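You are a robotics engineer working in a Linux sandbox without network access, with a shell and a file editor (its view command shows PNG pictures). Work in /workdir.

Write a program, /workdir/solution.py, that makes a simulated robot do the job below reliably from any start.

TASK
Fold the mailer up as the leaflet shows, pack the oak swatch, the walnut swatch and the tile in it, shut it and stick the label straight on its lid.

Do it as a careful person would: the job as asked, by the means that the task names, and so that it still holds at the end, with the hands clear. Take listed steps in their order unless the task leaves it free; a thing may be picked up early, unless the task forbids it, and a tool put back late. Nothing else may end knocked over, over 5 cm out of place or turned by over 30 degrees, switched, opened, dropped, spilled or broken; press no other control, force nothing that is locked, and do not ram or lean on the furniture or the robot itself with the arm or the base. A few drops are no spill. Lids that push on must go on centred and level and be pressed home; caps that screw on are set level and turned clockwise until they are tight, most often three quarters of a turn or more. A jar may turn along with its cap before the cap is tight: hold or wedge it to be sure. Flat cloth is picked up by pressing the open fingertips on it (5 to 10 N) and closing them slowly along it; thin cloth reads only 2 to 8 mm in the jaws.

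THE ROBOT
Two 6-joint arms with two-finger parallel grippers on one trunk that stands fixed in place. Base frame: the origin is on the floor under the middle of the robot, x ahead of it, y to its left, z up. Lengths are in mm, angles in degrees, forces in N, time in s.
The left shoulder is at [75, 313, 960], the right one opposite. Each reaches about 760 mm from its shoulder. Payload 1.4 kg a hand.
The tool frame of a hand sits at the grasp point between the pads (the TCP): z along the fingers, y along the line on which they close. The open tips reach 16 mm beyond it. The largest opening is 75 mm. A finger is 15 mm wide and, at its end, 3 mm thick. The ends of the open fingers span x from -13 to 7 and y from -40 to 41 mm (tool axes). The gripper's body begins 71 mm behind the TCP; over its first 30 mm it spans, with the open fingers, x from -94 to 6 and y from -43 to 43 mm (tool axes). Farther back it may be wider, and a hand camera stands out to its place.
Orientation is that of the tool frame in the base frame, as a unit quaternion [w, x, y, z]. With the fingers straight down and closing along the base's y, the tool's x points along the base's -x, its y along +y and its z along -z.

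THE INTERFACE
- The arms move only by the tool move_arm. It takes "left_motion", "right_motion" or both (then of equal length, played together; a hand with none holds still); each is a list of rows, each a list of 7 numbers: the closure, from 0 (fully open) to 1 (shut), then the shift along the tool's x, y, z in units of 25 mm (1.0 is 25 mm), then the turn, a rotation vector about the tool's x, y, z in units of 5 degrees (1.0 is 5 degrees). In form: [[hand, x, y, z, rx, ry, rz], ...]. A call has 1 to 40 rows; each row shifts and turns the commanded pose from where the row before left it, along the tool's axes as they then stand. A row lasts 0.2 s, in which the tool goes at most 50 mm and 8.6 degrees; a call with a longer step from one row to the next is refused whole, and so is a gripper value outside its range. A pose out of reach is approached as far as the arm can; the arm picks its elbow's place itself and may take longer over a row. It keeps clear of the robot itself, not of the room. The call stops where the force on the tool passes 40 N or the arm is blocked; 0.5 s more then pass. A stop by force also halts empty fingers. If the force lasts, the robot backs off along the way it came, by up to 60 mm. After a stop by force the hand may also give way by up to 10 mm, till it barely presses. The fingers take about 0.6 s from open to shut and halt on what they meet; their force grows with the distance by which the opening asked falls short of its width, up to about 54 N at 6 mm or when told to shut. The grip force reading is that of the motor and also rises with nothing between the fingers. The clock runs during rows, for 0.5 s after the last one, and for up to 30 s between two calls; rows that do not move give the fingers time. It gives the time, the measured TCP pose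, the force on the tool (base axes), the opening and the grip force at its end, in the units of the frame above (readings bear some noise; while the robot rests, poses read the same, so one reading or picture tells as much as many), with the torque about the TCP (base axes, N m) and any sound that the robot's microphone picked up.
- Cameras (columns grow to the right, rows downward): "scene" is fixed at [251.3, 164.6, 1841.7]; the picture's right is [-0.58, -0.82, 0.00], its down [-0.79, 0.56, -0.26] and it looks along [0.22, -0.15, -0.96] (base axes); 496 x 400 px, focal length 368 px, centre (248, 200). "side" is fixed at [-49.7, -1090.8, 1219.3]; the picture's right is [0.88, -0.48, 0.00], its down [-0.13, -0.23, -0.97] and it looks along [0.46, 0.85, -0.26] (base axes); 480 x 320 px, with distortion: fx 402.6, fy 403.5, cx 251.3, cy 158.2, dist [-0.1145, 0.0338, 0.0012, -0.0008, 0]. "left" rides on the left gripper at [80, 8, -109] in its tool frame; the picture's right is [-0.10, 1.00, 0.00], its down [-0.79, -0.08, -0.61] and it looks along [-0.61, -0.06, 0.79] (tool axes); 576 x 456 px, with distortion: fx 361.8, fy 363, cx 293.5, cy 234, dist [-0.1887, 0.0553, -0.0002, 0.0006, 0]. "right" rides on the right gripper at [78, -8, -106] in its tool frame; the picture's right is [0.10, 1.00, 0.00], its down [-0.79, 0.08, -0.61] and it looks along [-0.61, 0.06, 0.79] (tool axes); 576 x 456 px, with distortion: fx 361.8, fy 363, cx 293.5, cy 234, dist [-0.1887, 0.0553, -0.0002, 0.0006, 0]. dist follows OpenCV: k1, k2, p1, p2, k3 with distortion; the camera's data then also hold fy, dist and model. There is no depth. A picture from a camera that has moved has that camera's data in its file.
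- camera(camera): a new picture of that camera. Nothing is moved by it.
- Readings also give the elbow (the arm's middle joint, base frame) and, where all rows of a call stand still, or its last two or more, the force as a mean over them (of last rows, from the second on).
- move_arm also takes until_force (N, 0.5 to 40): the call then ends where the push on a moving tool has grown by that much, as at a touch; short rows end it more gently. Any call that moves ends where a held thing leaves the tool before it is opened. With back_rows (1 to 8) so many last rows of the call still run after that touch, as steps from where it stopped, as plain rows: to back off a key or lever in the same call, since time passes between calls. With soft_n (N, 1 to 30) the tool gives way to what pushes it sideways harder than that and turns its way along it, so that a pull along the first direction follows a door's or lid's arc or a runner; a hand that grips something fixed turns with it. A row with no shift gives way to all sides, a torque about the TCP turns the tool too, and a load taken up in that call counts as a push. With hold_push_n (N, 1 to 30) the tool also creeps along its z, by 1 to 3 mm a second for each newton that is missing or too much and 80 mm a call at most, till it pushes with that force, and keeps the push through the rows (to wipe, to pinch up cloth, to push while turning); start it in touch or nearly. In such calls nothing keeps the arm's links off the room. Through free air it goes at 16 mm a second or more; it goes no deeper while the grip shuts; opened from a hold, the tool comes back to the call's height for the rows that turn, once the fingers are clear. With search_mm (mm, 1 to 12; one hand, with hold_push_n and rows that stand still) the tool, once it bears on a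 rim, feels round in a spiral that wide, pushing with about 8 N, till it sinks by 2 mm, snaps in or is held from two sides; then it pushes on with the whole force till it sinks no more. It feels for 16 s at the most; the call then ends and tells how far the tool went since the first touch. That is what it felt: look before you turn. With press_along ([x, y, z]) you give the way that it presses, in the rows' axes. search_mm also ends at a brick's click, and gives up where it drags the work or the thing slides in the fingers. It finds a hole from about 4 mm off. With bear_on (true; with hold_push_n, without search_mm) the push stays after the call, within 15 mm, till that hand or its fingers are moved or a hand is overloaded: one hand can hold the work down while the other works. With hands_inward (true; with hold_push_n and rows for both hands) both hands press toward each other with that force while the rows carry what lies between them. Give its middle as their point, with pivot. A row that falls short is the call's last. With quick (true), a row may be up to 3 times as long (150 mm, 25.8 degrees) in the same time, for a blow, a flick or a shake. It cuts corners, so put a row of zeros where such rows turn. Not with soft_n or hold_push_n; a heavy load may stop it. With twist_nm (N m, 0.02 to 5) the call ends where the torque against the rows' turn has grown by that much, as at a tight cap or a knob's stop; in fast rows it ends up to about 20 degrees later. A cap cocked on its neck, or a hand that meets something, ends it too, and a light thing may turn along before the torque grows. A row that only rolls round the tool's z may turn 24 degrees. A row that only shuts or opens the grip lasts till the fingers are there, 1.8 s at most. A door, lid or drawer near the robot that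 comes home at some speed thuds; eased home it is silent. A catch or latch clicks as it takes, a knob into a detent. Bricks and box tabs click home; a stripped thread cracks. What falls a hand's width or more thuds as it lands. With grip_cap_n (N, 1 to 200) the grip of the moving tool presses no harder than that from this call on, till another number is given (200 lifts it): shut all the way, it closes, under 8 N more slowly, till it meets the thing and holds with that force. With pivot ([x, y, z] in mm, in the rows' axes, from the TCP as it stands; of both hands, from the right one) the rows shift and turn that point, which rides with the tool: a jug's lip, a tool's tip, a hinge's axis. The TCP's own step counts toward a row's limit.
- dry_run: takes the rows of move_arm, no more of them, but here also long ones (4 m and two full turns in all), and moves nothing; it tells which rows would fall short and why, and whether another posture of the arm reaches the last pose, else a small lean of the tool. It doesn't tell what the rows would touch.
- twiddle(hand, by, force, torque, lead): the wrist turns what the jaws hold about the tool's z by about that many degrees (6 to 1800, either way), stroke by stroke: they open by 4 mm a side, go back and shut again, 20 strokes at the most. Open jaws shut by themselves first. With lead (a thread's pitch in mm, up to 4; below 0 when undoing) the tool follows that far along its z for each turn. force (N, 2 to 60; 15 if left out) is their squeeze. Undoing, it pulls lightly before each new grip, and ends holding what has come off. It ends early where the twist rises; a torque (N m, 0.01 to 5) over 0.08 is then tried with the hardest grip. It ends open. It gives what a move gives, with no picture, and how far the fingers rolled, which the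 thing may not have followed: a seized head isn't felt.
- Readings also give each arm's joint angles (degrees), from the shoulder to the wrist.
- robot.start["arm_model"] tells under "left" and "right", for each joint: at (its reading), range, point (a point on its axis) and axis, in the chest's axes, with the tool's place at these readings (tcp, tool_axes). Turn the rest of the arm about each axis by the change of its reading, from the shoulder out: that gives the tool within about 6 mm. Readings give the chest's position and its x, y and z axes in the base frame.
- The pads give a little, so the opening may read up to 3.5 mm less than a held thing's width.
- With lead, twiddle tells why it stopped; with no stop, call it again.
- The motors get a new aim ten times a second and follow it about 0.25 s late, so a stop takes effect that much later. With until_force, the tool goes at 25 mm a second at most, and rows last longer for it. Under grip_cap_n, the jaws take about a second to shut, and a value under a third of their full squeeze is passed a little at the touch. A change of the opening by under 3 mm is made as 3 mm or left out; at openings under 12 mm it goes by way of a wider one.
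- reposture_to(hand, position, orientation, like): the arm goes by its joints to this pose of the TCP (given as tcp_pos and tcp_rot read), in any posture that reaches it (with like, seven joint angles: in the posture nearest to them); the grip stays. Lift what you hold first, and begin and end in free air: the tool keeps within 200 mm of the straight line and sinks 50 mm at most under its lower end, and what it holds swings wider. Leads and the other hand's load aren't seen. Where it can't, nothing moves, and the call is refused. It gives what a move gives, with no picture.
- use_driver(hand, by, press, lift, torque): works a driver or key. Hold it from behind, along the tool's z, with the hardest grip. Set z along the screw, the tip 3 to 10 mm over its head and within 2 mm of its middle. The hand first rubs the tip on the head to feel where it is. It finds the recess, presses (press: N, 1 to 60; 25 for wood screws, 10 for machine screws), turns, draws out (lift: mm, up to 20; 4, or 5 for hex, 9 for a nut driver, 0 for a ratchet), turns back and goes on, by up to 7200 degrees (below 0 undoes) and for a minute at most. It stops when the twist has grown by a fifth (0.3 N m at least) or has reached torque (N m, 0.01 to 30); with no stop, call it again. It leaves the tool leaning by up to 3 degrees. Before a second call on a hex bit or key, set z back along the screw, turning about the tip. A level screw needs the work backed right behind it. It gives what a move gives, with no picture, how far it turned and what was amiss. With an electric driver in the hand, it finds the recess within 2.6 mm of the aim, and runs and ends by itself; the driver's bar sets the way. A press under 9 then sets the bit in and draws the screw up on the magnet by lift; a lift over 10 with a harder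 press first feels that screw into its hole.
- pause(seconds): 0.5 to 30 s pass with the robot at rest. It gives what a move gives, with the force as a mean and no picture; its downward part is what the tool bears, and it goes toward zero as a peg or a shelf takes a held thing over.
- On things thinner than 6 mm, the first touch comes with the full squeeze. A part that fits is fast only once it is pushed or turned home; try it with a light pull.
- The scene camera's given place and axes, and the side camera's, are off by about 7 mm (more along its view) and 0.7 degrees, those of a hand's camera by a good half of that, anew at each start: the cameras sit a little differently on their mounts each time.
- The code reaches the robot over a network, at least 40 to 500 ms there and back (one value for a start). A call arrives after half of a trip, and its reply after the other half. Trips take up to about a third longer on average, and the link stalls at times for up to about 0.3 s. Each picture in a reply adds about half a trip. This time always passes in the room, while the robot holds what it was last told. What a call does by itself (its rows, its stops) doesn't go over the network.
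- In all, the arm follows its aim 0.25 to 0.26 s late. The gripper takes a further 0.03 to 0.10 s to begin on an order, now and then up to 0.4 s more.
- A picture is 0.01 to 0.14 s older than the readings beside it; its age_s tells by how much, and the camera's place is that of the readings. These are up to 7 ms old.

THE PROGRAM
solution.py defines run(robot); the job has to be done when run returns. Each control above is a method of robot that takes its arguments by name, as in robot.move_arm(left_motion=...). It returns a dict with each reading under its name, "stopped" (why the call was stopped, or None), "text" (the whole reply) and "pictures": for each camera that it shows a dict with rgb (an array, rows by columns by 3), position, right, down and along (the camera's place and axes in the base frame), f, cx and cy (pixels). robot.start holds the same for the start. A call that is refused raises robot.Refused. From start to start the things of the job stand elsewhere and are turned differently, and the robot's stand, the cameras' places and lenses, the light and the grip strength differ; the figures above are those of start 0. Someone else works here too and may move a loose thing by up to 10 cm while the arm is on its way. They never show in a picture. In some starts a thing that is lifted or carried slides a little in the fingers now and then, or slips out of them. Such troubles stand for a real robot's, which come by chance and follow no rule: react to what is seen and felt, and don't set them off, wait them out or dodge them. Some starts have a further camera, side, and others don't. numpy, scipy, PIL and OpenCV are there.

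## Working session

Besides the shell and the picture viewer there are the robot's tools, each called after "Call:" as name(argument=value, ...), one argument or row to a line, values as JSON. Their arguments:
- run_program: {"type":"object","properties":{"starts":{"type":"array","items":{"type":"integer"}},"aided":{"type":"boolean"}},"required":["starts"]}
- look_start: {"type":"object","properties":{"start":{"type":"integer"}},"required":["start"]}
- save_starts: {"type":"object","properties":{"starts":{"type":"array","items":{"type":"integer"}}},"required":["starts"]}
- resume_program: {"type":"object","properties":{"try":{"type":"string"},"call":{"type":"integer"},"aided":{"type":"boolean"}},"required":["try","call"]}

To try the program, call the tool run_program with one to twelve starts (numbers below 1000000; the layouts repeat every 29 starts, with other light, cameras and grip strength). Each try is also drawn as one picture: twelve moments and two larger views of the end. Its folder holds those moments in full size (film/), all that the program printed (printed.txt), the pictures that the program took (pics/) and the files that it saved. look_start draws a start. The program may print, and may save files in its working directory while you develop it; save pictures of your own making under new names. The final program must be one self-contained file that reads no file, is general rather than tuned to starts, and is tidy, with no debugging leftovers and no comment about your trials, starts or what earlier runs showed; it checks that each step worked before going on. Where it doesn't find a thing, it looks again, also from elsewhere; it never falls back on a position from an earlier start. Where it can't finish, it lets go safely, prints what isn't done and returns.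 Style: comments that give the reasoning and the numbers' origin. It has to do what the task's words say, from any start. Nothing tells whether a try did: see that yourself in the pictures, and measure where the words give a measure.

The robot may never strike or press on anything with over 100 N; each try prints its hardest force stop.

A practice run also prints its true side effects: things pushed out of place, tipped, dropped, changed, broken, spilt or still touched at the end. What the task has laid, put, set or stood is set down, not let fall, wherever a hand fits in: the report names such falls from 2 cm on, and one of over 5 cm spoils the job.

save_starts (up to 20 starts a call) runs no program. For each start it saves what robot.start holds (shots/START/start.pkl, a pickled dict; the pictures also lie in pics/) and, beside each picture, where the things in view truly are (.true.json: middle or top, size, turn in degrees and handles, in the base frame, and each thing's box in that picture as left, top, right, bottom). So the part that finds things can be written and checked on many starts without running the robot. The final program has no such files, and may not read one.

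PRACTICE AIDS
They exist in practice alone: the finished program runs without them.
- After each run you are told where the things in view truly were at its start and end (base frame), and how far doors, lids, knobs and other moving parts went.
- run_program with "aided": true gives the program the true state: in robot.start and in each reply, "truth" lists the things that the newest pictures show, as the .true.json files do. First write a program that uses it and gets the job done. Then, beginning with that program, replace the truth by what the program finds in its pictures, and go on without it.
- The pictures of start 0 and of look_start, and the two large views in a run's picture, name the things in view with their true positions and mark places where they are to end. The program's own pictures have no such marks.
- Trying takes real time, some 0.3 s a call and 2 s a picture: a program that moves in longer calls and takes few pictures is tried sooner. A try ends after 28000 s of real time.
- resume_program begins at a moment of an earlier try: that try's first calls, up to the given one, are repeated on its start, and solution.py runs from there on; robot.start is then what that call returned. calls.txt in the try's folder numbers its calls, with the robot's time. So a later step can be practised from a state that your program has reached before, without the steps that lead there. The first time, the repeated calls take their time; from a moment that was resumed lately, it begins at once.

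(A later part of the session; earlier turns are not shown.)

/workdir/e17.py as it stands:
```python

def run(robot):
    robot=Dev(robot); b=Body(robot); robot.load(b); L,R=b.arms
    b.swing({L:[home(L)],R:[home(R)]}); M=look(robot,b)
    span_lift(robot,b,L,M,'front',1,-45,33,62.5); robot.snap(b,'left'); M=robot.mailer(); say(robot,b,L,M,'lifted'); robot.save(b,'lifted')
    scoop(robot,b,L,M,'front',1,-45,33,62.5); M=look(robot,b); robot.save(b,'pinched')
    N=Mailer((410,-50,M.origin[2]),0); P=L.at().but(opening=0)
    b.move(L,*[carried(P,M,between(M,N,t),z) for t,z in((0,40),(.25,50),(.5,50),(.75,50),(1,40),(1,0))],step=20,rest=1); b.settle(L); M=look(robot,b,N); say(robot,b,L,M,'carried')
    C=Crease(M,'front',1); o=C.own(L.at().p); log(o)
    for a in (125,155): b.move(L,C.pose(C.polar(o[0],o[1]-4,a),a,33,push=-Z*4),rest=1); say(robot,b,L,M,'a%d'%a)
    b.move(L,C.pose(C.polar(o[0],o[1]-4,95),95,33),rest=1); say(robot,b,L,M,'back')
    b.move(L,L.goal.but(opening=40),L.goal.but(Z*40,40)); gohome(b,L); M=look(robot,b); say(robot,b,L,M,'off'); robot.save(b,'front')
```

```bash
cd /workdir && ls && wc -l src/*.py p2.py e17.py && cat src/a_geom.py src/b_arm.py
```

```text
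avg.py
cache
cal.py
cal2.py
e1.py
e10.py
e11.py
e12.py
e13.py
e14.py
e15.py
e16.py
e17.py
e2.py
e3.py
e4.py
e5.py
e6.py
e7.py
e8.py
e9.py
kin.py
last.sh
lg.sh
lib0.py
mk.sh
mock.py
mont.py
off.py
p1.py
p2.py
pics
runs
shots
solution.py
src
start0
t.py
v
   67 src/a_geom.py
  255 src/b_arm.py
  164 src/c_model.py
  227 src/d_vision.py
   52 src/e_shape.py
   49 src/x_dev.py
   36 p2.py
   12 e17.py
  862 total
import numpy as np
import cv2
from scipy.optimize import least_squares

# ---------------------------------------------------------------- geometry
# Lengths in mm, angles in degrees, forces in N.

X, Y, Z = np.eye(3)


class Trouble(Exception):
    """A step that could not be done."""


def vec(*numbers):
    return np.array(numbers, float)


def norm(v):
    return float(np.linalg.norm(v))


def unit(v):
    return np.asarray(v, float) / norm(v)


def sin(angle):
    return np.sin(np.radians(angle))


def cos(angle):
    return np.cos(np.radians(angle))


def bearing(v):
    return float(np.degrees(np.arctan2(v[1], v[0])))


def wrap(angle, period=360):
    return (angle + period / 2) % period - period / 2


def turn(rotvec):
    """Rotation matrix of a rotation vector."""
    return cv2.Rodrigues(np.radians(np.asarray(rotvec, float)))[0]


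def rotvec(R):
    """Rotation vector of a matrix (by way of the quaternion, which stays exact for small turns)."""
    v = vec(R[2, 1] - R[1, 2], R[0, 2] - R[2, 0], R[1, 0] - R[0, 1])
    angle = np.arctan2(norm(v), np.trace(R) - 1)
    if angle > 3:
        return np.degrees(cv2.Rodrigues(R)[0].ravel())
    return np.degrees(angle) * v / max(norm(v), 1e-12)


def from_quaternion(q):
    half = np.degrees(np.arctan2(norm(q[1:]), q[0]))
    return turn(2 * half * np.array(q[1:]) / max(norm(q[1:]), 1e-12))


def tool(heading, tilt=0, lean=0):
    """Tool axes, fingers down, with the camera behind and the jaws closing across the heading.

    tilt swings the tips toward the heading, lean swings them to its left (along the jaws)."""
    return turn(Z * heading) @ turn(X * lean) @ turn(-Y * tilt) @ np.diag([-1.0, 1.0, -1.0])


# ---------------------------------------------------------------- the arms

# Link lengths and joint ranges as robot.start["arm_model"] gives them.
UPPER_ARM, FOREARM, WRIST, HAND, CRANK = 264.0, (245.0, 60.0), 74.0, 166.3, 44.0
JOINT_RANGE = np.array([[-148, 173], [-88, 118], [15, 175], [-88, 88], [2, 178], [-118, 118]], float)
JOINT_STIFFNESS = np.radians([80, 80, 80, 12, 12, 12])    # N m a degree, from push against sag
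LOAD_FLEX = 1.3                 # a link's give under a push, against that fitted for its own weight
TIP = vec(0, 0, 16)             # the middle between the fingertips, from the TCP
TIP_HALF = 7.0                  # half a fingertip's width
FULL_OPENING = 75.0

# What the readings are off by, found anew in every run: joint zeros (6), give of the links under
# their weight (6), turn (3) and shift (3) of the shoulder, turn (3) and shift (3) of the camera.
ERROR_USUAL = np.r_[np.zeros(6), 0, .05, .05, .5, .7, 0, 0, -1, 0, 0, 0, 4, np.zeros(6)]
ERROR_SPREAD = np.r_[1, 1, 1, 3, 3, 3, .01, .1, .1, .4, .5, .01, .7, .7, .7, 12, 8, 8, .4, .4, .4, 5, 5, 7]


class Pose:
    """A place for the fingertips, with the jaws' opening and the push and moment they are to exert there."""

    def __init__(self, p, R, opening=0.0, push=(0, 0, 0), moment=(0, 0, 0)):
        self.p, self.R, self.opening = np.array(p, float), R, opening
        self.push, self.moment = np.array(push, float), np.array(moment, float)

    def but(self, shift=(0, 0, 0), opening=None, push=(0, 0, 0), moment=(0, 0, 0)):
        return Pose(self.p + shift, self.R, self.opening if opening is None else opening, push, moment)

    def back(self, distance, opening=None):
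        return self.but(-distance * self.R[:, 2], opening)

    def swung(self, centre, turned):
        """This pose turned about a point by a rotation vector."""
        R = turn(turned)
        return Pose(centre + R @ (self.p - centre), R @ self.R, self.opening)

    def toward(self, other, t):
        p, opening, push, moment = (getattr(self, name) * (1 - t) + getattr(other, name) * t
                                    for name in ("p", "opening", "push", "moment"))
        return Pose(p, self.R @ turn(t * rotvec(self.R.T @ other.R)), opening, push, moment)


class Arm:
    """One arm's kinematics, as read by its motors and as they truly are."""

    def __init__(self, name):
        self.name = name
        self.side = 1 if name == "left" else -1
        self.shoulder = vec(60, 300 * self.side, 960)
        self.error = ERROR_USUAL.copy()
        self.q = None           # joint readings
        self.aim = None         # TCP pose last commanded
        self.goal = None        # the Pose that this was meant to give
        self.trim = np.zeros(6)  # added to the joints' aim against friction and load
        self.opening = FULL_OPENING

    def chain(self, q):
        """TCP, tool axes and each joint's point and axis."""
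        s = -self.side
        R, p = np.eye(3), self.shoulder
        links = (vec(20, 0, 0), Z * UPPER_ARM, vec(FOREARM[0], 0, FOREARM[1]), X * WRIST, X * 0,
                 vec(HAND, 0, -CRANK))
        points, axes = [], []
        for axis, angle, link in zip((s * Z, Y, Y, Y, -s * Z, s * X), q - vec(0, 0, 90, 0, 90, 0), links):
            points.append(p)
            axes.append(R @ axis)
            R = R @ turn(axis * angle)
            p = p + R @ link
        return p, R @ np.array([-Z, Y, X]).T, np.array(points), np.array(axes)

    def joints(self, p, R):
        """Joint angles that put the TCP there, elbow up; None if it is too far."""
        z = R[:, 2]
        centre = p - HAND * z - CRANK * R[:, 0] - self.shoulder
        swing = bearing(centre)
        out, across = vec(cos(swing), sin(swing), 0), vec(-sin(swing), cos(swing), 0)
        link = z - across * (z @ across)
        if norm(link) < 1e-3:
            return None
        link = unit(link)
        wrist = centre - WRIST * link
        reach, fore = vec(wrist @ out - 20, wrist[2]), norm(FOREARM)
        d = norm(reach)
        if not 60 < d < UPPER_ARM + fore - 0.01:
            return None
        at_shoulder = np.degrees(np.arccos((UPPER_ARM ** 2 + d * d - fore ** 2) / (2 * UPPER_ARM * d)))
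        at_elbow = np.degrees(np.arccos((UPPER_ARM ** 2 + fore ** 2 - d * d) / (2 * UPPER_ARM * fore)))
        lift = 90 - bearing(reach) - at_shoulder
        elbow = 180 + bearing(FOREARM) - at_elbow
        pitch = wrap(bearing((link @ out, -link[2])) - lift - elbow + 90)
        yaw = bearing((z @ link, z @ across))
        rest = np.cross(across, link)
        roll = bearing((rest @ R[:, 0], np.cross(rest, R[:, 0]) @ z))
        s = -self.side
        return vec(s * swing, lift, elbow, pitch, 90 - s * yaw, s * roll)

    def weight_torques(self, q):
        """N m on each joint from about a kilogram each at the elbow, the wrist and the hand."""
        p, R, points, axes = self.chain(q)
        masses = ((points[2], 12, 2), (points[3], 10, 3), (p - R @ vec(CRANK, 0, 90), 9, 6))
        torques = np.zeros(6)
        for place, weight, count in masses:
            torques[:count] += (np.cross(place - points, -Z * weight) * axes).sum(1)[:count] / 1000
        return torques

    def truly(self, q, error=None, torques=None):
        """Where the TCP and the tool axes truly are at these readings."""
        e = self.error if error is None else error
        torques = self.weight_torques(q) if torques is None else torques
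        p, R = self.chain(q + e[:6] + e[6:12] * torques)[:2]
        tilt, middle = turn(e[12:15]), vec(400, 0, 800)
        return middle + tilt @ (p - middle) + e[15:18], tilt @ R

    def solve(self, pose, spare=1.0):
        """The readings at which the fingertips truly are at the pose; None if out of reach."""
        e = self.error
        tilt, middle = turn(e[12:15]), vec(400, 0, 800)
        q = self.joints(middle + tilt.T @ (pose.p - pose.R @ TIP - e[15:18] - middle), tilt.T @ pose.R)
        if q is None:
            return None
        q = q - e[:6] - e[6:12] * self.weight_torques(q)
        return q if self.leeway(q) >= spare else None

    @staticmethod
    def leeway(q):
        return float(min((q - JOINT_RANGE[:, 0]).min(), (JOINT_RANGE[:, 1] - q).min()))

    def load_torques(self, q, pose):
        """N m with which the joints exert the pose's push and moment."""
        p, R, points, axes = self.chain(q)
        return (np.cross(axes, p + R @ TIP - points) @ pose.push + axes @ pose.moment) / 1000

    def flex(self, q, pose):
        """Degrees by which the links give under that load, unseen by the motors."""
        return LOAD_FLEX * self.error[6:12] * self.load_torques(q, pose)

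    def yielding(self, q, pose):
        """How far the soft joints must be aimed beyond q to exert that load."""
        return self.load_torques(q, pose) / JOINT_STIFFNESS + self.flex(q, pose)

    def at(self):
        """The fingertips' true pose now."""
        p, R = self.truly(self.q - (self.flex(self.q, self.goal) if self.goal else 0))
        return Pose(p + R @ TIP, R, self.opening)


class Body:
    """Both arms: turns poses of the fingertips into rows and keeps track of the readings."""

    def __init__(self, robot):
        self.robot = robot
        self.left, self.right = self.arms = Arm("left"), Arm("right")
        self.read(robot.start)
        for arm in self.arms:
            self.anchor(arm)

    def read(self, reply):
        self.reply = reply
        for arm in self.arms:
            arm.read_pose = np.array(reply[arm.name + "_tcp_pos"]), from_quaternion(reply[arm.name + "_tcp_rot"])
            arm.q = np.delete(reply[arm.name + "_joint angles"], 2)
            arm.opening = reply[arm.name + "_opening"]

    @staticmethod
    def anchor(arm):
        """Rows count from the last commanded pose; after a stop that is where the hand stands."""
        opening, arm.goal = arm.goal.opening if arm.goal else arm.opening, None
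        arm.aim, arm.goal, arm.trim = arm.read_pose, arm.at().but(opening=opening), np.zeros(6)

    def play(self, tracks, rest=0, **options):
        """Send each arm through its list of (joint aims, opening). True if nothing stopped it."""
        count = max(len(track) for track in tracks.values()) + rest
        for first in range(0, count, 40):
            motions = {}
            for arm, track in tracks.items():
                rows = motions[arm.name + "_motion"] = []
                for i in range(first, min(first + 40, count)):
                    q, opening = track[min(i, len(track) - 1)]
                    (p0, R0), (p1, R1) = arm.aim, arm.chain(q)[:2]
                    closure = float(np.clip(1 - opening / FULL_OPENING, 0, 1))
                    rows.append([closure, *(R0.T @ (p1 - p0) / 25).tolist(), *(rotvec(R0.T @ R1) / 5).tolist()])
                    arm.aim = p1, R1
            self.read(self.robot.move_arm(**motions, **options))
            short = [arm for arm in tracks
                     if any(arm.name in key and "out of reach" in key for key in self.reply)]
            if self.reply["stopped"] or short:
                for arm in short or tracks:
                    self.anchor(arm)
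                return False
        return True

    def track(self, arm, poses, step):
        """Joint aims along straight lines through the poses, at most step mm a row."""
        track, here = [], arm.goal
        q = arm.joints(*arm.aim)
        for goal in poses:
            count = int(np.ceil(max(1, norm(goal.p - here.p) / step, norm(rotvec(here.R.T @ goal.R)) / 7,
                                    norm(goal.push - here.push) / 5)))
            for i in range(1, count + 1):
                pose = here.toward(goal, i / count)
                aim = arm.solve(pose, spare=0)
                if aim is None:
                    raise Trouble("the %s hand can't reach %s" % (arm.name, np.round(pose.p)))
                aim = aim + arm.yielding(aim, pose) + arm.trim
                track += [(a, pose.opening) for a in self.between(arm, q, aim)]
                q = aim
            here = goal
        arm.goal = here
        return track

    @staticmethod
    def between(arm, q0, q1, step=45, angle=8):
        """Joint aims from q0 to q1, close enough for the limits of a row (50 mm, 8.6 degrees)."""
        count = 1
        while True:
            aims = [q0 + (q1 - q0) * i / count for i in range(count + 1)]
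            poses = [arm.chain(q)[:2] for q in aims]
            worst = max(max(norm(b[0] - a[0]) / step, norm(rotvec(a[1].T @ b[1])) / angle)
                        for a, b in zip(poses, poses[1:]))
            if worst <= 1:
                return aims[1:]
            count = max(count + 1, int(np.ceil(count * worst)))

    def move(self, arm, *poses, step=25, rest=0, **options):
        """Straight lines through the poses."""
        return self.play({arm: self.track(arm, poses, step)}, rest, **options)

    def swing(self, goals, rest=0):
        """Through free air by the joints, which can't run into a joint's limit on the way."""
        tracks = {}
        for arm, poses in goals.items():
            q, tracks[arm] = arm.joints(*arm.aim), []
            for pose in poses:
                aim = arm.solve(pose, spare=0)
                if aim is None:
                    raise Trouble("the %s hand can't reach %s" % (arm.name, np.round(pose.p)))
                tracks[arm] += [(a, pose.opening) for a in self.between(arm, q, aim)]
                q = aim
            arm.goal, arm.trim = poses[-1], np.zeros(6)
        return self.play(tracks, rest)

    def settle(self, arm, within=1.2, rounds=4, axes=(1, 1, 1), most=25):
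        """Aim beyond the goal by what friction and load keep the tips short of it; returns what is left."""
        for _ in range(rounds):
            miss = (arm.goal.p - arm.at().p) * axes
            if norm(miss) <= within:
                break
            wanted = Pose(arm.at().p + miss * min(1, most / norm(miss)), arm.goal.R)
            q = arm.solve(wanted, spare=-3)
            if q is None:
                break
            arm.trim = arm.trim + q - arm.q
            self.move(arm, arm.goal, rest=1)
        return norm((arm.goal.p - arm.at().p) * axes)
```

```bash
cd /workdir && cat src/c_model.py src/e_shape.py src/x_dev.py
```

```text
# ---------------------------------------------------------------- the mailer
# Its own axes, from the middle of its floor: u to the right as seen from the front wall, v toward
# the lid, w up. The die-cut outline was traced from close pictures of the flat blank.

CARD = 2.6                      # thickness
HALF_LENGTH, HALF_WIDTH, WALL = 93.3, 56.5, 63.2       # between the creases
EAR_HINGE, WING_HINGE, LID_HINGE, TUCK_HINGE = 90.0, 82.0, 119.7, 229.3
SIDE_EDGE, FRONT_EDGE, TUCK_EDGE = 225.0, -119.0, 286.0


def both_halves(right_half):
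    return right_half + [(-u, v) for u, v in reversed(right_half)]


def panels():
    """name: (parent, a point of its crease, the flat direction away from that crease, outline)"""
    found = {
        "floor": (None, (0, 0), (0, 1), both_halves([(93.3, -56.5), (93.3, 56.5)])),
        "front": ("floor", (0, -56.5), (0, -1),
                  both_halves([(0.1, -109), (5, -110.3), (8.7, -114), (10, -119), (90, -119), (90, -56.5)])),
        "back": ("floor", (0, 56.5), (0, 1), both_halves([(90, 56.5), (90, 119.7)])),
        "lid": ("back", (0, LID_HINGE), (0, 1), both_halves([(82, LID_HINGE), (82, TUCK_HINGE)])),
        "tuck": ("lid", (0, TUCK_HINGE), (0, 1),
                 both_halves([(77, TUCK_HINGE), (77, 265), (74, 275), (66, 283), (55, 286)])),
    }
    ear = [(90, 59.5), (142, 59.5), (142, 102), (118, 116), (90, 117.5)]
    for side, s in (("right", 1), ("left", -1)):
        for name, parent, crease, outline in (
                ("front ear", "front", 90, [(u, -v) for u, v in ear]),
                ("back ear", "back", 90, ear),
                ("outer", "floor", 93.3, [(93.3, -57), (156.4, -57), (156.4, 57), (93.3, 57)]),
                ("top", side + " outer", 156.4, [(156.4, -55), (163.1, -55), (163.1, 55), (156.4, 55)]),
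                ("inner", side + " top", 163.1,
                 [(163.1, -53.5), (225, -50.5), (225, -39), (227, -39), (227, -19), (225, -19), (225, 19),
                  (227, 19), (227, 39), (225, 39), (225, 50.5), (163.1, 53.5)]),
                ("wing", "lid", 82, [(82, 122), (98, 128), (112, 138), (124, 152), (136, 170), (137, 204),
                                     (82, 223)])):
            found[side + " " + name] = (parent, (s * crease, 0), (s, 0), [(s * u, v) for u, v in outline])
    return found


PANELS = panels()
NAMES = list(PANELS)
CREASES = NAMES[1:]


def panel_map():
    """Which panel each square millimetre of the flat blank belongs to (-1: none)."""
    grid = np.full((440, 480), -1, np.int16)
    for i, name in enumerate(NAMES):
        corners = np.round((np.array(PANELS[name][3]) + (240, 130)) * 16).astype(np.int32)
        cv2.fillPoly(grid, [corners], i, shift=4)
    return grid


def outline_points(spacing=5):
    """Points along each panel's rim: their panel, flat place and outward direction."""
    owner, places, normals = [], [], []
    for i, name in enumerate(NAMES):
        corners = np.array(PANELS[name][3], float)
        sense = np.sign(cv2.contourArea(corners.astype(np.float32), oriented=True))
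        for a, b in zip(corners, np.roll(corners, -1, 0)):
            count = int(round(norm(b - a) / spacing))
            for k in range(count):
                along = unit(b - a)
                owner.append(i)
                places.append([*(a + (b - a) * (k + .5) / count), 0])
                normals.append([sense * along[1], -sense * along[0], 0])
    return np.array(owner), np.array(places), np.array(normals)


PANEL_MAP = panel_map()
RIM_OWNER, RIM_PLACE, RIM_NORMAL = outline_points()


class Mailer:
    """Where the mailer lies and how far each crease is folded (0 flat, 90 as in the finished box)."""

    def __init__(self, origin, yaw, angles=None):
        self.origin, self.yaw = np.array(origin, float), float(yaw)     # origin lies on the table top
        self.angles = dict.fromkeys(CREASES, 0.0) | dict(angles or {})
        self.axes = turn(Z * yaw)

    def folded(self, angles):
        return Mailer(self.origin, self.yaw, self.angles | angles)

    def shifted(self, dx, dy, dyaw):
        return Mailer(self.origin + (dx, dy, 0), self.yaw + dyaw, self.angles)

    def point(self, u, v, w=0.0):
        return self.origin + self.axes @ (u, v, w)

    def own(self, p):
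        return (p - self.origin) @ self.axes

    def pose(self, place, heading, tilt=0, lean=0, opening=0.0, push=(0, 0, 0)):
        """A pose in the mailer's axes; heading 0 points from the front wall to the lid, 90 to the left."""
        return Pose(self.point(*place), tool(self.yaw + 90 + heading, tilt, lean), opening, self.axes @ push)

    def frames(self):
        """For each panel, the turn and shift that take its flat middle plane to the room."""
        frames = {"floor": (self.axes, self.origin + Z * CARD / 2)}
        for name in CREASES:
            parent, crease, away, _ = PANELS[name]
            fold, crease = turn(vec(away[1], -away[0], 0) * self.angles[name]), vec(*crease, 0)
            R, t = frames[parent]
            frames[name] = R @ fold, t + R @ (crease - fold @ crease)
        return np.array([frames[n][0] for n in NAMES]), np.array([frames[n][1] for n in NAMES])

    def on(self, name, u, v, w=0.0):
        """Where a point of the flat blank has got to with its panel; w is toward the inside face."""
        R, t = self.frames()
        i = NAMES.index(name)
        return R[i] @ (u, v, w) + t[i]

    def hit(self, eye, rays):
        """The first panel that each ray meets (-1: none) and how far along the ray."""
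        first, nearest = np.full(len(rays), -1), np.full(len(rays), np.inf)
        for i, (R, t) in enumerate(zip(*self.frames())):
            start, way = (eye - t) @ R, rays @ R
            far = -start[2] / np.where(np.abs(way[:, 2]) < 1e-9, 1e-9, way[:, 2])
            cell = np.clip(start[:2] + far[:, None] * way[:, :2] + (240.5, 130.5), 0, (479, 439)).astype(int)
            met = (PANEL_MAP[cell[:, 1], cell[:, 0]] == i) & (far > 0) & (far < nearest)
            first[met], nearest[met] = i, far[met]
        return first, nearest



class Crease:
    """Places and hand poses about one crease. Angles count from the panel's flat position.

    facing (1 or -1) says whether the hand faces along the crease's u or v, or against it."""

    def __init__(self, mailer, name, facing=1):
        parent, point, away, _ = PANELS[name]
        R, t = (each[NAMES.index(parent)] for each in mailer.frames())
        self.origin, self.out, self.up = R @ (*point, 0) + t, R @ (*away, 0), R[:, 2]
        self.along = R @ (abs(away[1]), abs(away[0]), 0)
        self.ahead, self.axis = facing * self.along, np.cross(self.out, self.up)

    def radial(self, angle):
        return cos(angle) * self.out + sin(angle) * self.up

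    def flat(self, along, out, up=0.0):
        return self.origin + along * self.along + out * self.out + up * self.up

    def polar(self, along, radius, angle, inward=0.0):
        return self.flat(along, 0) + radius * self.radial(angle) + inward * self.radial(angle + 90)

    def own(self, p):
        """Along the crease, distance from it and angle about it."""
        along, out, up = (p - self.origin) @ np.array([self.along, self.out, self.up]).T
        return vec(along, np.hypot(out, up), bearing((out, up)))

    def pose(self, p, angle, tilt, opening=0.0, finger=0, push=(0, 0, 0)):
        """Fingers parallel to the panel at that angle, pointing at the crease and tilted ahead.

        At p is the leading corner of the inner fingertip (finger 1), of the outer one (-1) or between them."""
        z = cos(tilt) * -self.radial(angle) + sin(tilt) * self.ahead
        x = cos(tilt) * -self.ahead - sin(tilt) * self.radial(angle)
        to_finger = finger * opening / 2 * self.radial(angle + 90)
        return Pose(p - to_finger - TIP_HALF * np.sign(tilt) * x, np.array([x, np.cross(z, x), z]).T, opening,
                    push, np.cross(to_finger, push))

# ---------------------------------------------------------------- room for the hands

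# A finger's sections from its tip up, measured in side views: tool z, its back in x, its thickness.
FINGER = ((16, -8, 3), (3, -18, 6), (-10, -28, 9), (-19, -37, 13), (-28, -47, 19), (-37, -66, 26),
          (-45, -94, 33), (-58, -94, 33))


def hand_balls(opening):
    """The hand as balls (x, y, z, radius) in tool axes."""
    balls = [(x, side * (opening / 2 + y), z, 0) for z, back, thick in FINGER for side in (-1, 1)
             for x in np.linspace(back, 7, 2 + int((7 - back) / 12))
             for y in np.linspace(0, thick, 2 + int(thick / 12))]
    balls += [(x, y, -72, 12) for x in np.linspace(-84, -4, 6) for y in np.linspace(-42, 42, 6)]
    balls += [(-CRANK, 0, z, 31) for z in range(-95, -200, -20)] + [(-80, y, -92, 14) for y in (-16, 16)]
    balls += [(x, 0, -120, 5) for x in range(-10, 80, 10)] + [(90, y, -117, 19) for y in (-8, 8)]
    return np.array(balls, float)


def arm_balls(arm, pose):
    """Hand, wrist and forearm as balls in the room; None if the pose is out of reach."""
    q = arm.solve(pose)
    if q is None:
        return None
    p, R, points, axes = arm.chain(q)
    hand = hand_balls(pose.opening)
    hand[:, :3] = pose.p + (hand[:, :3] - TIP) @ pose.R.T
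    shift = pose.p - p - R @ TIP
    motor = [[*(points[4] + shift + arm.side * axes[4] * d), 38] for d in (0, 20, 40, 58)]
    links = [[*(points[3] + shift + (other - points[3]) * t), 40]
             for other, steps in ((points[4], (.5,)), (points[2], (0, .15, .3, .45, .6))) for t in steps]
    return np.vstack([hand, motor, links])


def gap(a, b):
    """The least distance between two sets of balls."""
    square = (a[:, :3] ** 2).sum(1)[:, None] + (b[:, :3] ** 2).sum(1) - 2 * a[:, :3] @ b[:, :3].T
    return float((np.sqrt(np.maximum(square, 0)) - a[:, 3:] - b[:, 3]).min())


def card_balls(mailer, names):
    """The named panels as points 6 mm apart."""
    v, u = np.mgrid[2:440:6, 0:480:6]
    R, t = mailer.frames()
    balls = []
    for i in map(NAMES.index, names):
        inside = PANEL_MAP[v, u] == i
        flat = np.vstack([np.c_[u[inside] - 240, v[inside] - 130, 0 * u[inside]], RIM_PLACE[RIM_OWNER == i]])
        balls.append(flat @ R[i].T + t[i])
    balls = np.vstack(balls)
    return np.c_[balls, np.full(len(balls), CARD / 2)]


# ---------------------------------------------------------------- dev only
import os, pickle, re, time, sys
np.set_printoptions(precision=1, suppress=True, linewidth=200)
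START = int((re.findall(r'start(\d+)', os.getcwd()) or [0])[0])
SHORT={'front':'F','back':'B','right front ear':'RFe','left front ear':'LFe','right back ear':'RBe','left back ear':'LBe','right outer':'Ro','left outer':'Lo','right top':'Rt','left top':'Lt','right inner':'Ri','left inner':'Li','lid':'lid','tuck':'tuck','right wing':'Rw','left wing':'Lw'}
def mine(n):
    n=n[7:].replace('wall top','top').replace(' wall','').replace(' flap','').replace('lid wing','wing'); return n
def log(*a):
    with open('log.txt','a') as f: f.write(' '.join(str(x) for x in a)+'\n')
class Dev:
    """wraps the robot: counts calls, keeps the newest truth"""
    def __init__(s,robot):
        s.r=robot; s.start=robot.start; s.Refused=robot.Refused; s.n=0; s.things={}; s.ang={}; s.fresh=set(); s.take(robot.start); s.shots=[]; s.t=0
    def take(s,r):
        t=r.get('truth',[]); s.fresh=set()
        for x in (t.get('things',[]) if isinstance(t,dict) else t):
            s.things[x['name']]=x
            if x['name'].startswith('mailer ') and 'now' in x: s.ang[mine(x['name'])]=x['now']; s.fresh.add(mine(x['name']))
        s.t=r.get('t',getattr(s,'t',0))
    def __getattr__(s,name):
        def call(**k):
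            r=getattr(s.r,name)(**k); s.n+=1; s.take(r)
            for key,v in r.items():
                if 'reach' in key or 'sound' in key or 'heard' in key: log('!! #%d'%s.n,key,str(v)[:160])
            if r.get('stopped'): log('!! #%d stopped'%s.n,r['stopped'])
            return r
        return call
    def load(s,body):
        c=pickle.load(open('/workdir/cache/cal_%d.pkl'%START,'rb')); s.c=c
        for a in body.arms: a.error=c['err'][a.name].copy(); body.anchor(a)
    def tomine(s,p):
        (o,y),(o2,y2)=s.c['true'],s.c['mine']; return o2+turn(Z*(y2-y))@(np.array(p,float)-o)
    def mailer(s):
        m=s.things['mailer']; return Mailer(s.tomine([*m['centre'][:2],740]),m['yaw']+s.c['mine'][1]-s.c['true'][1],s.ang)
    def state(s):
        m=s.things.get('mailer')
        return ' '.join('%s%s%g'%(SHORT[n],'=' if n in s.fresh else '~',round(s.ang[n])) for n in SHORT if abs(s.ang.get(n,0))>=1)+(' | %g %g %g y%g t%g'%(*m['centre'],m['yaw'],m['tilt']) if m else '')
    def show(s,body,arm,M,tag=''):
        P=arm.at(); log('#%d'%s.n,tag,arm.name[0],M.own(P.p),'e',(P.p-arm.goal.p)@M.axes,'F',np.round(np.array(body.reply[arm.name+'_ft_force'])@M.axes),s.state())
    def snap(s,body,cam,tag=''):
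        r=s.camera(camera=cam); s.shots.append(dict(cam=cam,pic=r['pictures'][cam],reply={k:v for k,v in body.reply.items() if k not in('pictures','text','truth')},ang=dict(s.ang),fresh=set(s.fresh),things=dict(s.things),tag=tag))
        pickle.dump(s.shots,open('shots.pkl','wb'))
    def save(s,body,name,extra=None):
        pickle.dump(dict(arms=[a.__dict__|dict(goal=a.goal.__dict__) for a in body.arms],ang=s.ang,things=s.things,n=s.n,extra=extra,c=getattr(s,'c',None)),open('state_%s.pkl'%name,'wb')); log('== saved',name,'at call',s.n,'t',s.t)
    def restore(s,body,path):
        d=pickle.load(open(path,'rb')); s.ang=d['ang']|s.ang; s.things=d['things']|s.things; s.n=d['n']; s.c=d['c']
        for a,x in zip(body.arms,d['arms']): a.__dict__.update(x); a.goal=Pose(**x['goal'])
        return d['extra']
```

```bash
cd /workdir && cat src/d_vision.py
```

```text
# ---------------------------------------------------------------- pictures


class View:
    """A picture with its camera's lens and place."""

    def __init__(self, data):
        self.rgb = np.asarray(data["rgb"])
        self.focal = vec(data["f"], data.get("fy", data["f"]))
        self.centre = vec(data["cx"], data["cy"])
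        self.dist = np.array(data.get("dist", np.zeros(5)), float)
        u, _, vt = np.linalg.svd(np.array([data["right"], data["down"], data["along"]], float).T)
        self.eye, self.axes = np.array(data["position"], float), u @ vt
        self.doubt = vec(8, 8, 12, .8, .8, .8)      # of the place and turn of the camera
        soft = cv2.GaussianBlur(self.rgb.astype(np.float32), (0, 0), .7) + 2
        self.light = soft.max(2)
        # Card is brown and the table blue-grey; this ratio tells them apart in sun and shade alike.
        self.warmth = (soft[..., 0] - soft[..., 2]) / (soft[..., 0] + soft[..., 2])
        self.hidden = np.zeros(self.light.shape, bool)

    def nudged(self, change):
        other = object.__new__(View)
        other.__dict__.update(self.__dict__, eye=self.eye + change[:3], axes=turn(change[3:6]) @ self.axes)
        return other

    def pixels(self, points):
        """Where points show; NaN behind the camera or far to its side, where the lens model fails."""
        local = (np.asarray(points, float) - self.eye) @ self.axes
        flat = local[..., :2] / np.maximum(local[..., 2:], 1e-6)
        flat[(np.abs(flat) > 1.5).any(-1)] = np.nan
        x, y = flat[..., 0], flat[..., 1]
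        k1, k2, p1, p2, k3 = self.dist
        r = x * x + y * y
        bend = 1 + r * (k1 + r * (k2 + r * k3))
        return self.centre + self.focal * np.stack([x * bend + 2 * p1 * x * y + p2 * (r + 2 * x * x),
                                                    y * bend + p1 * (r + 2 * y * y) + 2 * p2 * x * y], -1)

    def rays(self, pixels):
        seen = ((np.asarray(pixels, float) - self.centre) / self.focal).reshape(-1, 1, 2)
        flat = cv2.undistortPointsIter(seen, np.eye(3), self.dist, None, None, (3, 20, 1e-8))[:, 0]
        return np.c_[flat, np.ones(len(flat))] @ self.axes.T

    def on_level(self, pixels, z):
        rays = self.rays(pixels)
        return self.eye + rays * (z - self.eye[2]) / rays[:, 2:]

    def masked(self, image):
        return np.where(self.hidden, np.nan, image).astype(np.float32)

    def hide_black(self):
        """Mark the black hands: broad, dark and without colour."""
        dark = (self.light < .45 * np.percentile(self.light, 75)) & (self.warmth < .14)
        dark = cv2.morphologyEx(dark.astype(np.uint8), cv2.MORPH_OPEN, np.ones((5, 5)))
        self.hidden |= cv2.dilate(dark, np.ones((7, 7))) > 0


def sample(image, pixels):
    """The image between its pixels; NaN outside of it."""
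    where = np.nan_to_num(pixels, nan=-9).astype(np.float32)
    shape = where.shape[:-1]
    where = where.reshape(-1, shape[-1], 2)
    if not where.size:
        return np.zeros(shape + image.shape[2:], np.float32)
    values = cv2.remap(image, where[..., 0], where[..., 1], cv2.INTER_LINEAR,
                       borderMode=cv2.BORDER_CONSTANT, borderValue=(np.nan,) * 3)
    return values.reshape(shape + image.shape[2:])


def rim_points(mailer, chosen, sink):
    """Room places and outward directions of rim points, sink mm off the card's middle plane."""
    R, t = mailer.frames()
    owner = RIM_OWNER[chosen]
    places = RIM_PLACE[chosen] + np.outer(sink, Z)
    return np.einsum("nij,nj->ni", R[owner], places) + t[owner], np.einsum("nij,nj->ni", R[owner], RIM_NORMAL[chosen])


def visible_rim(view, mailer):
    """The rim points that stand out against what is not card: index, sink, pixel and outward direction there."""
    chosen = np.arange(len(RIM_OWNER))
    places, outward = rim_points(mailer, chosen, np.zeros(len(chosen)))
    faces = mailer.frames()[0][RIM_OWNER][:, :, 2]
    to_eye = view.eye - places
    # A cut edge turned toward the camera is dark, and reads as half card; else the near face bounds it.
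    sink = np.where((to_eye * outward).sum(1) > 0, 0, np.sign((to_eye * faces).sum(1)) * CARD / 2)
    places = places + faces * sink[:, None]
    pixels = view.pixels(places)
    along = view.pixels(places + np.cross(faces, outward)) - pixels
    normals = along[:, ::-1] * (1, -1) / np.maximum(np.linalg.norm(along, axis=1, keepdims=True), 1e-9)
    normals *= np.sign(((view.pixels(places + outward) - pixels) * normals).sum(1, keepdims=True))
    size = vec(*view.light.shape[::-1])
    chosen = np.flatnonzero((np.abs(pixels - size / 2) < size / 2 + 40).all(1) & np.isfinite(normals).all(1))
    if not len(chosen):
        return chosen, sink[chosen], pixels[chosen], normals[chosen]
    gap = np.maximum(2.0, 3.0 * view.focal[0] / np.linalg.norm(to_eye[chosen], axis=1))[:, None]
    probes = [pixels[chosen] + k * gap * normals[chosen] for k in (-1, 1, 2)]
    met = mailer.hit(view.eye, view.rays(np.concatenate(probes)))[0].reshape(3, -1)
    chosen = chosen[(met[0] >= 0) & (met[1] < 0) & (met[2] < 0)]
    return chosen, sink[chosen], pixels[chosen], normals[chosen]


def find_steps(image, pixels, normals, reach):
    """How far along each normal the image falls most steeply, and by how much."""
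    offsets = np.arange(-reach - 2, reach + 2.01, .5)
    profile = sample(image, pixels[:, None] + normals[:, None] * offsets[:, None])
    fall = (profile[:, :-8] + profile[:, 2:-6] - profile[:, 6:-2] - profile[:, 8:]) / 2
    whole = np.isfinite(fall).all(1)
    fall = np.nan_to_num(fall)
    near = np.abs(np.arange(fall.shape[1]) - fall.argmax(1)[:, None]) < 6
    weights = np.clip(fall - .7 * fall.max(1, keepdims=True), 0, None) * near
    return (weights * offsets[4:-4]).sum(1) / (weights.sum(1) + 1e-9), np.where(whole, fall.max(1), np.nan)


CARD_WARMTH = 0.3       # above the table's


def card_edges(view, mailer, reach):
    """Rim points matched to the picture, and the share of those in sight that found an edge."""
    chosen, sink, pixels, normals = visible_rim(view, mailer)
    offsets, falls = find_steps(view.masked(view.warmth / CARD_WARMTH), pixels, normals, reach)
    good = np.nan_to_num(falls) > .35
    found = (pixels + offsets[:, None] * normals)[good]
    return (chosen[good], sink[good], found, normals[good]), good.sum() / max(np.isfinite(falls).sum(), 1)


def edge_errors(view, mailer, edges):
    chosen, sink, found, normals = edges
    return np.nan_to_num(((view.pixels(rim_points(mailer, chosen, sink)[0]) - found) * normals).sum(1), nan=30)


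def sight_blank(view, mailer):
    """Fit a hand camera's place to the flat blank: the view put right, and how well that is known."""
    _, _, pixels, normals = visible_rim(view, mailer)
    if len(pixels) < 40:
        return None
    # Up to 6 degrees and 20 mm of error shift the picture by some 60 pixels: find that shift first.
    image = view.masked(np.clip(view.warmth / CARD_WARMTH, -.2, 1))
    shifts = np.stack(np.meshgrid(*[np.arange(-66, 67, 3)] * 2), -1).reshape(-1, 1, 2)
    contrast = sample(image, pixels - 5 * normals + shifts) - sample(image, pixels + 5 * normals + shifts)
    dx, dy = shifts[np.nansum(contrast, 1).argmax(), 0]
    change = np.r_[0, 0, 0, np.degrees(view.axes @ (dy, -dx, 0) / view.focal[0])]
    for reach in (14, 10, 7, 5, 3, 3):
        edges, share = card_edges(view.nudged(change), mailer, reach)
        if len(edges[0]) < 40:
            return None
        fit = least_squares(lambda x: np.r_[edge_errors(view.nudged(x), mailer, edges), x[:3] / 30, x[3:] / 10],
                            change, loss="cauchy", f_scale=reach / 5, max_nfev=12)
        change = fit.x
    if share < .6 or np.median(np.abs(fit.fun)) > .7:
        return None
    return view.nudged(change), np.linalg.inv(fit.jac.T @ fit.jac)


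FINGER_CORNERS = np.array([[6.5, -39, 15.5], [6.5, 39, 15.5]])      # topmost in a hand camera's picture


def finger_pixels(light, guesses):
    """The tops of the two open black fingers in a picture that is light around them, or None."""
    found = []
    for guess in guesses:
        left, top = np.round(guess).astype(int) - 32
        patch = cv2.resize(light[top:top + 72, left:left + 64], None, fx=4, fy=4, interpolation=cv2.INTER_CUBIC)
        black, behind = np.percentile(patch, 3), np.median(patch[:32])
        labels = cv2.connectedComponents((patch < (black + behind) / 2).astype(np.uint8))[1]
        if behind < 1.6 * black or not labels[-1].any():
            return None
        rows, columns = np.nonzero(labels == np.bincount(labels[-1][labels[-1] > 0]).argmax())
        if rows.min() < 8:
            return None
        crown = (rows >= rows.min() + 6) & (rows < rows.min() + 12)
        found.append((left, top) + (vec(columns[crown].mean(), rows.min()) + .5) / 4 - .5)
    return np.array(found)


class HandView(View):
    """A picture from a hand, placed by what is known of that arm's errors."""

    def __init__(self, data, arm):
        super().__init__(data)
        p, R = arm.read_pose
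        self.arm, self.q, self.torques = arm, arm.q.copy(), arm.weight_torques(arm.q)
        self.mount = R.T @ (self.eye - p), R.T @ self.axes
        self.eye, self.axes = self.placed(arm.error)
        self.doubt = vec(1.2, 1.2, 1.2, .2, .2, .2)
        self.hide_black()

    def mounted(self, error):
        return self.mount[0] + error[21:24], turn(error[18:21]) @ self.mount[1]

    def placed(self, error):
        p, R = self.arm.truly(self.q, error, self.torques)
        eye, axes = self.mounted(error)
        return p + R @ eye, R @ axes

    def own_fingers(self, error):
        """The pixels at which the open fingers' corners should show."""
        view = self.nudged(np.zeros(6))
        view.eye, view.axes = self.mounted(error)
        return view.pixels(FINGER_CORNERS)


def calibrate(sightings, fingers, mailer):
    """Fit both arms' errors and the blank's place to the sightings; returns the blank and the worst miss."""
    arms = list(fingers)
    weights = []
    for view, seen, spread in sightings:
        # The joints' play isn't modelled: it leaves about a millimetre and 0.2 degrees in each sighting.
        weights.append(np.linalg.cholesky(np.linalg.inv(spread + np.diag(view.doubt ** 2))).T)

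    def misses(x):
        errors = {arm: x[4 + 24 * i:28 + 24 * i] for i, arm in enumerate(arms)}
        swivel, out = turn(Z * x[3]), []
        for (view, seen, _), weight in zip(sightings, weights):
            eye, axes = view.placed(errors[view.arm])
            eye = mailer.origin + swivel.T @ (eye - mailer.origin - x[:3])
            out.append(weight @ np.r_[eye - seen.eye, rotvec(swivel.T @ axes @ seen.axes.T)])
        for arm, (view, pixels) in fingers.items():
            out += [(errors[arm] - ERROR_USUAL) / ERROR_SPREAD, (view.own_fingers(errors[arm]) - pixels).ravel() / .7]
        return np.concatenate(out + [x[:4] / 100])

    start = np.concatenate([np.zeros(4)] + [arm.error for arm in arms])
    fit = least_squares(misses, start, loss="soft_l1", f_scale=2, x_scale="jac", max_nfev=25)
    for i, arm in enumerate(arms):
        arm.error = fit.x[4 + 24 * i:28 + 24 * i]
    each = np.linalg.norm(fit.fun[:6 * len(sightings)].reshape(-1, 6), axis=1)
    return Mailer(mailer.origin + fit.x[:3], mailer.yaw + fit.x[3], mailer.angles), each
```

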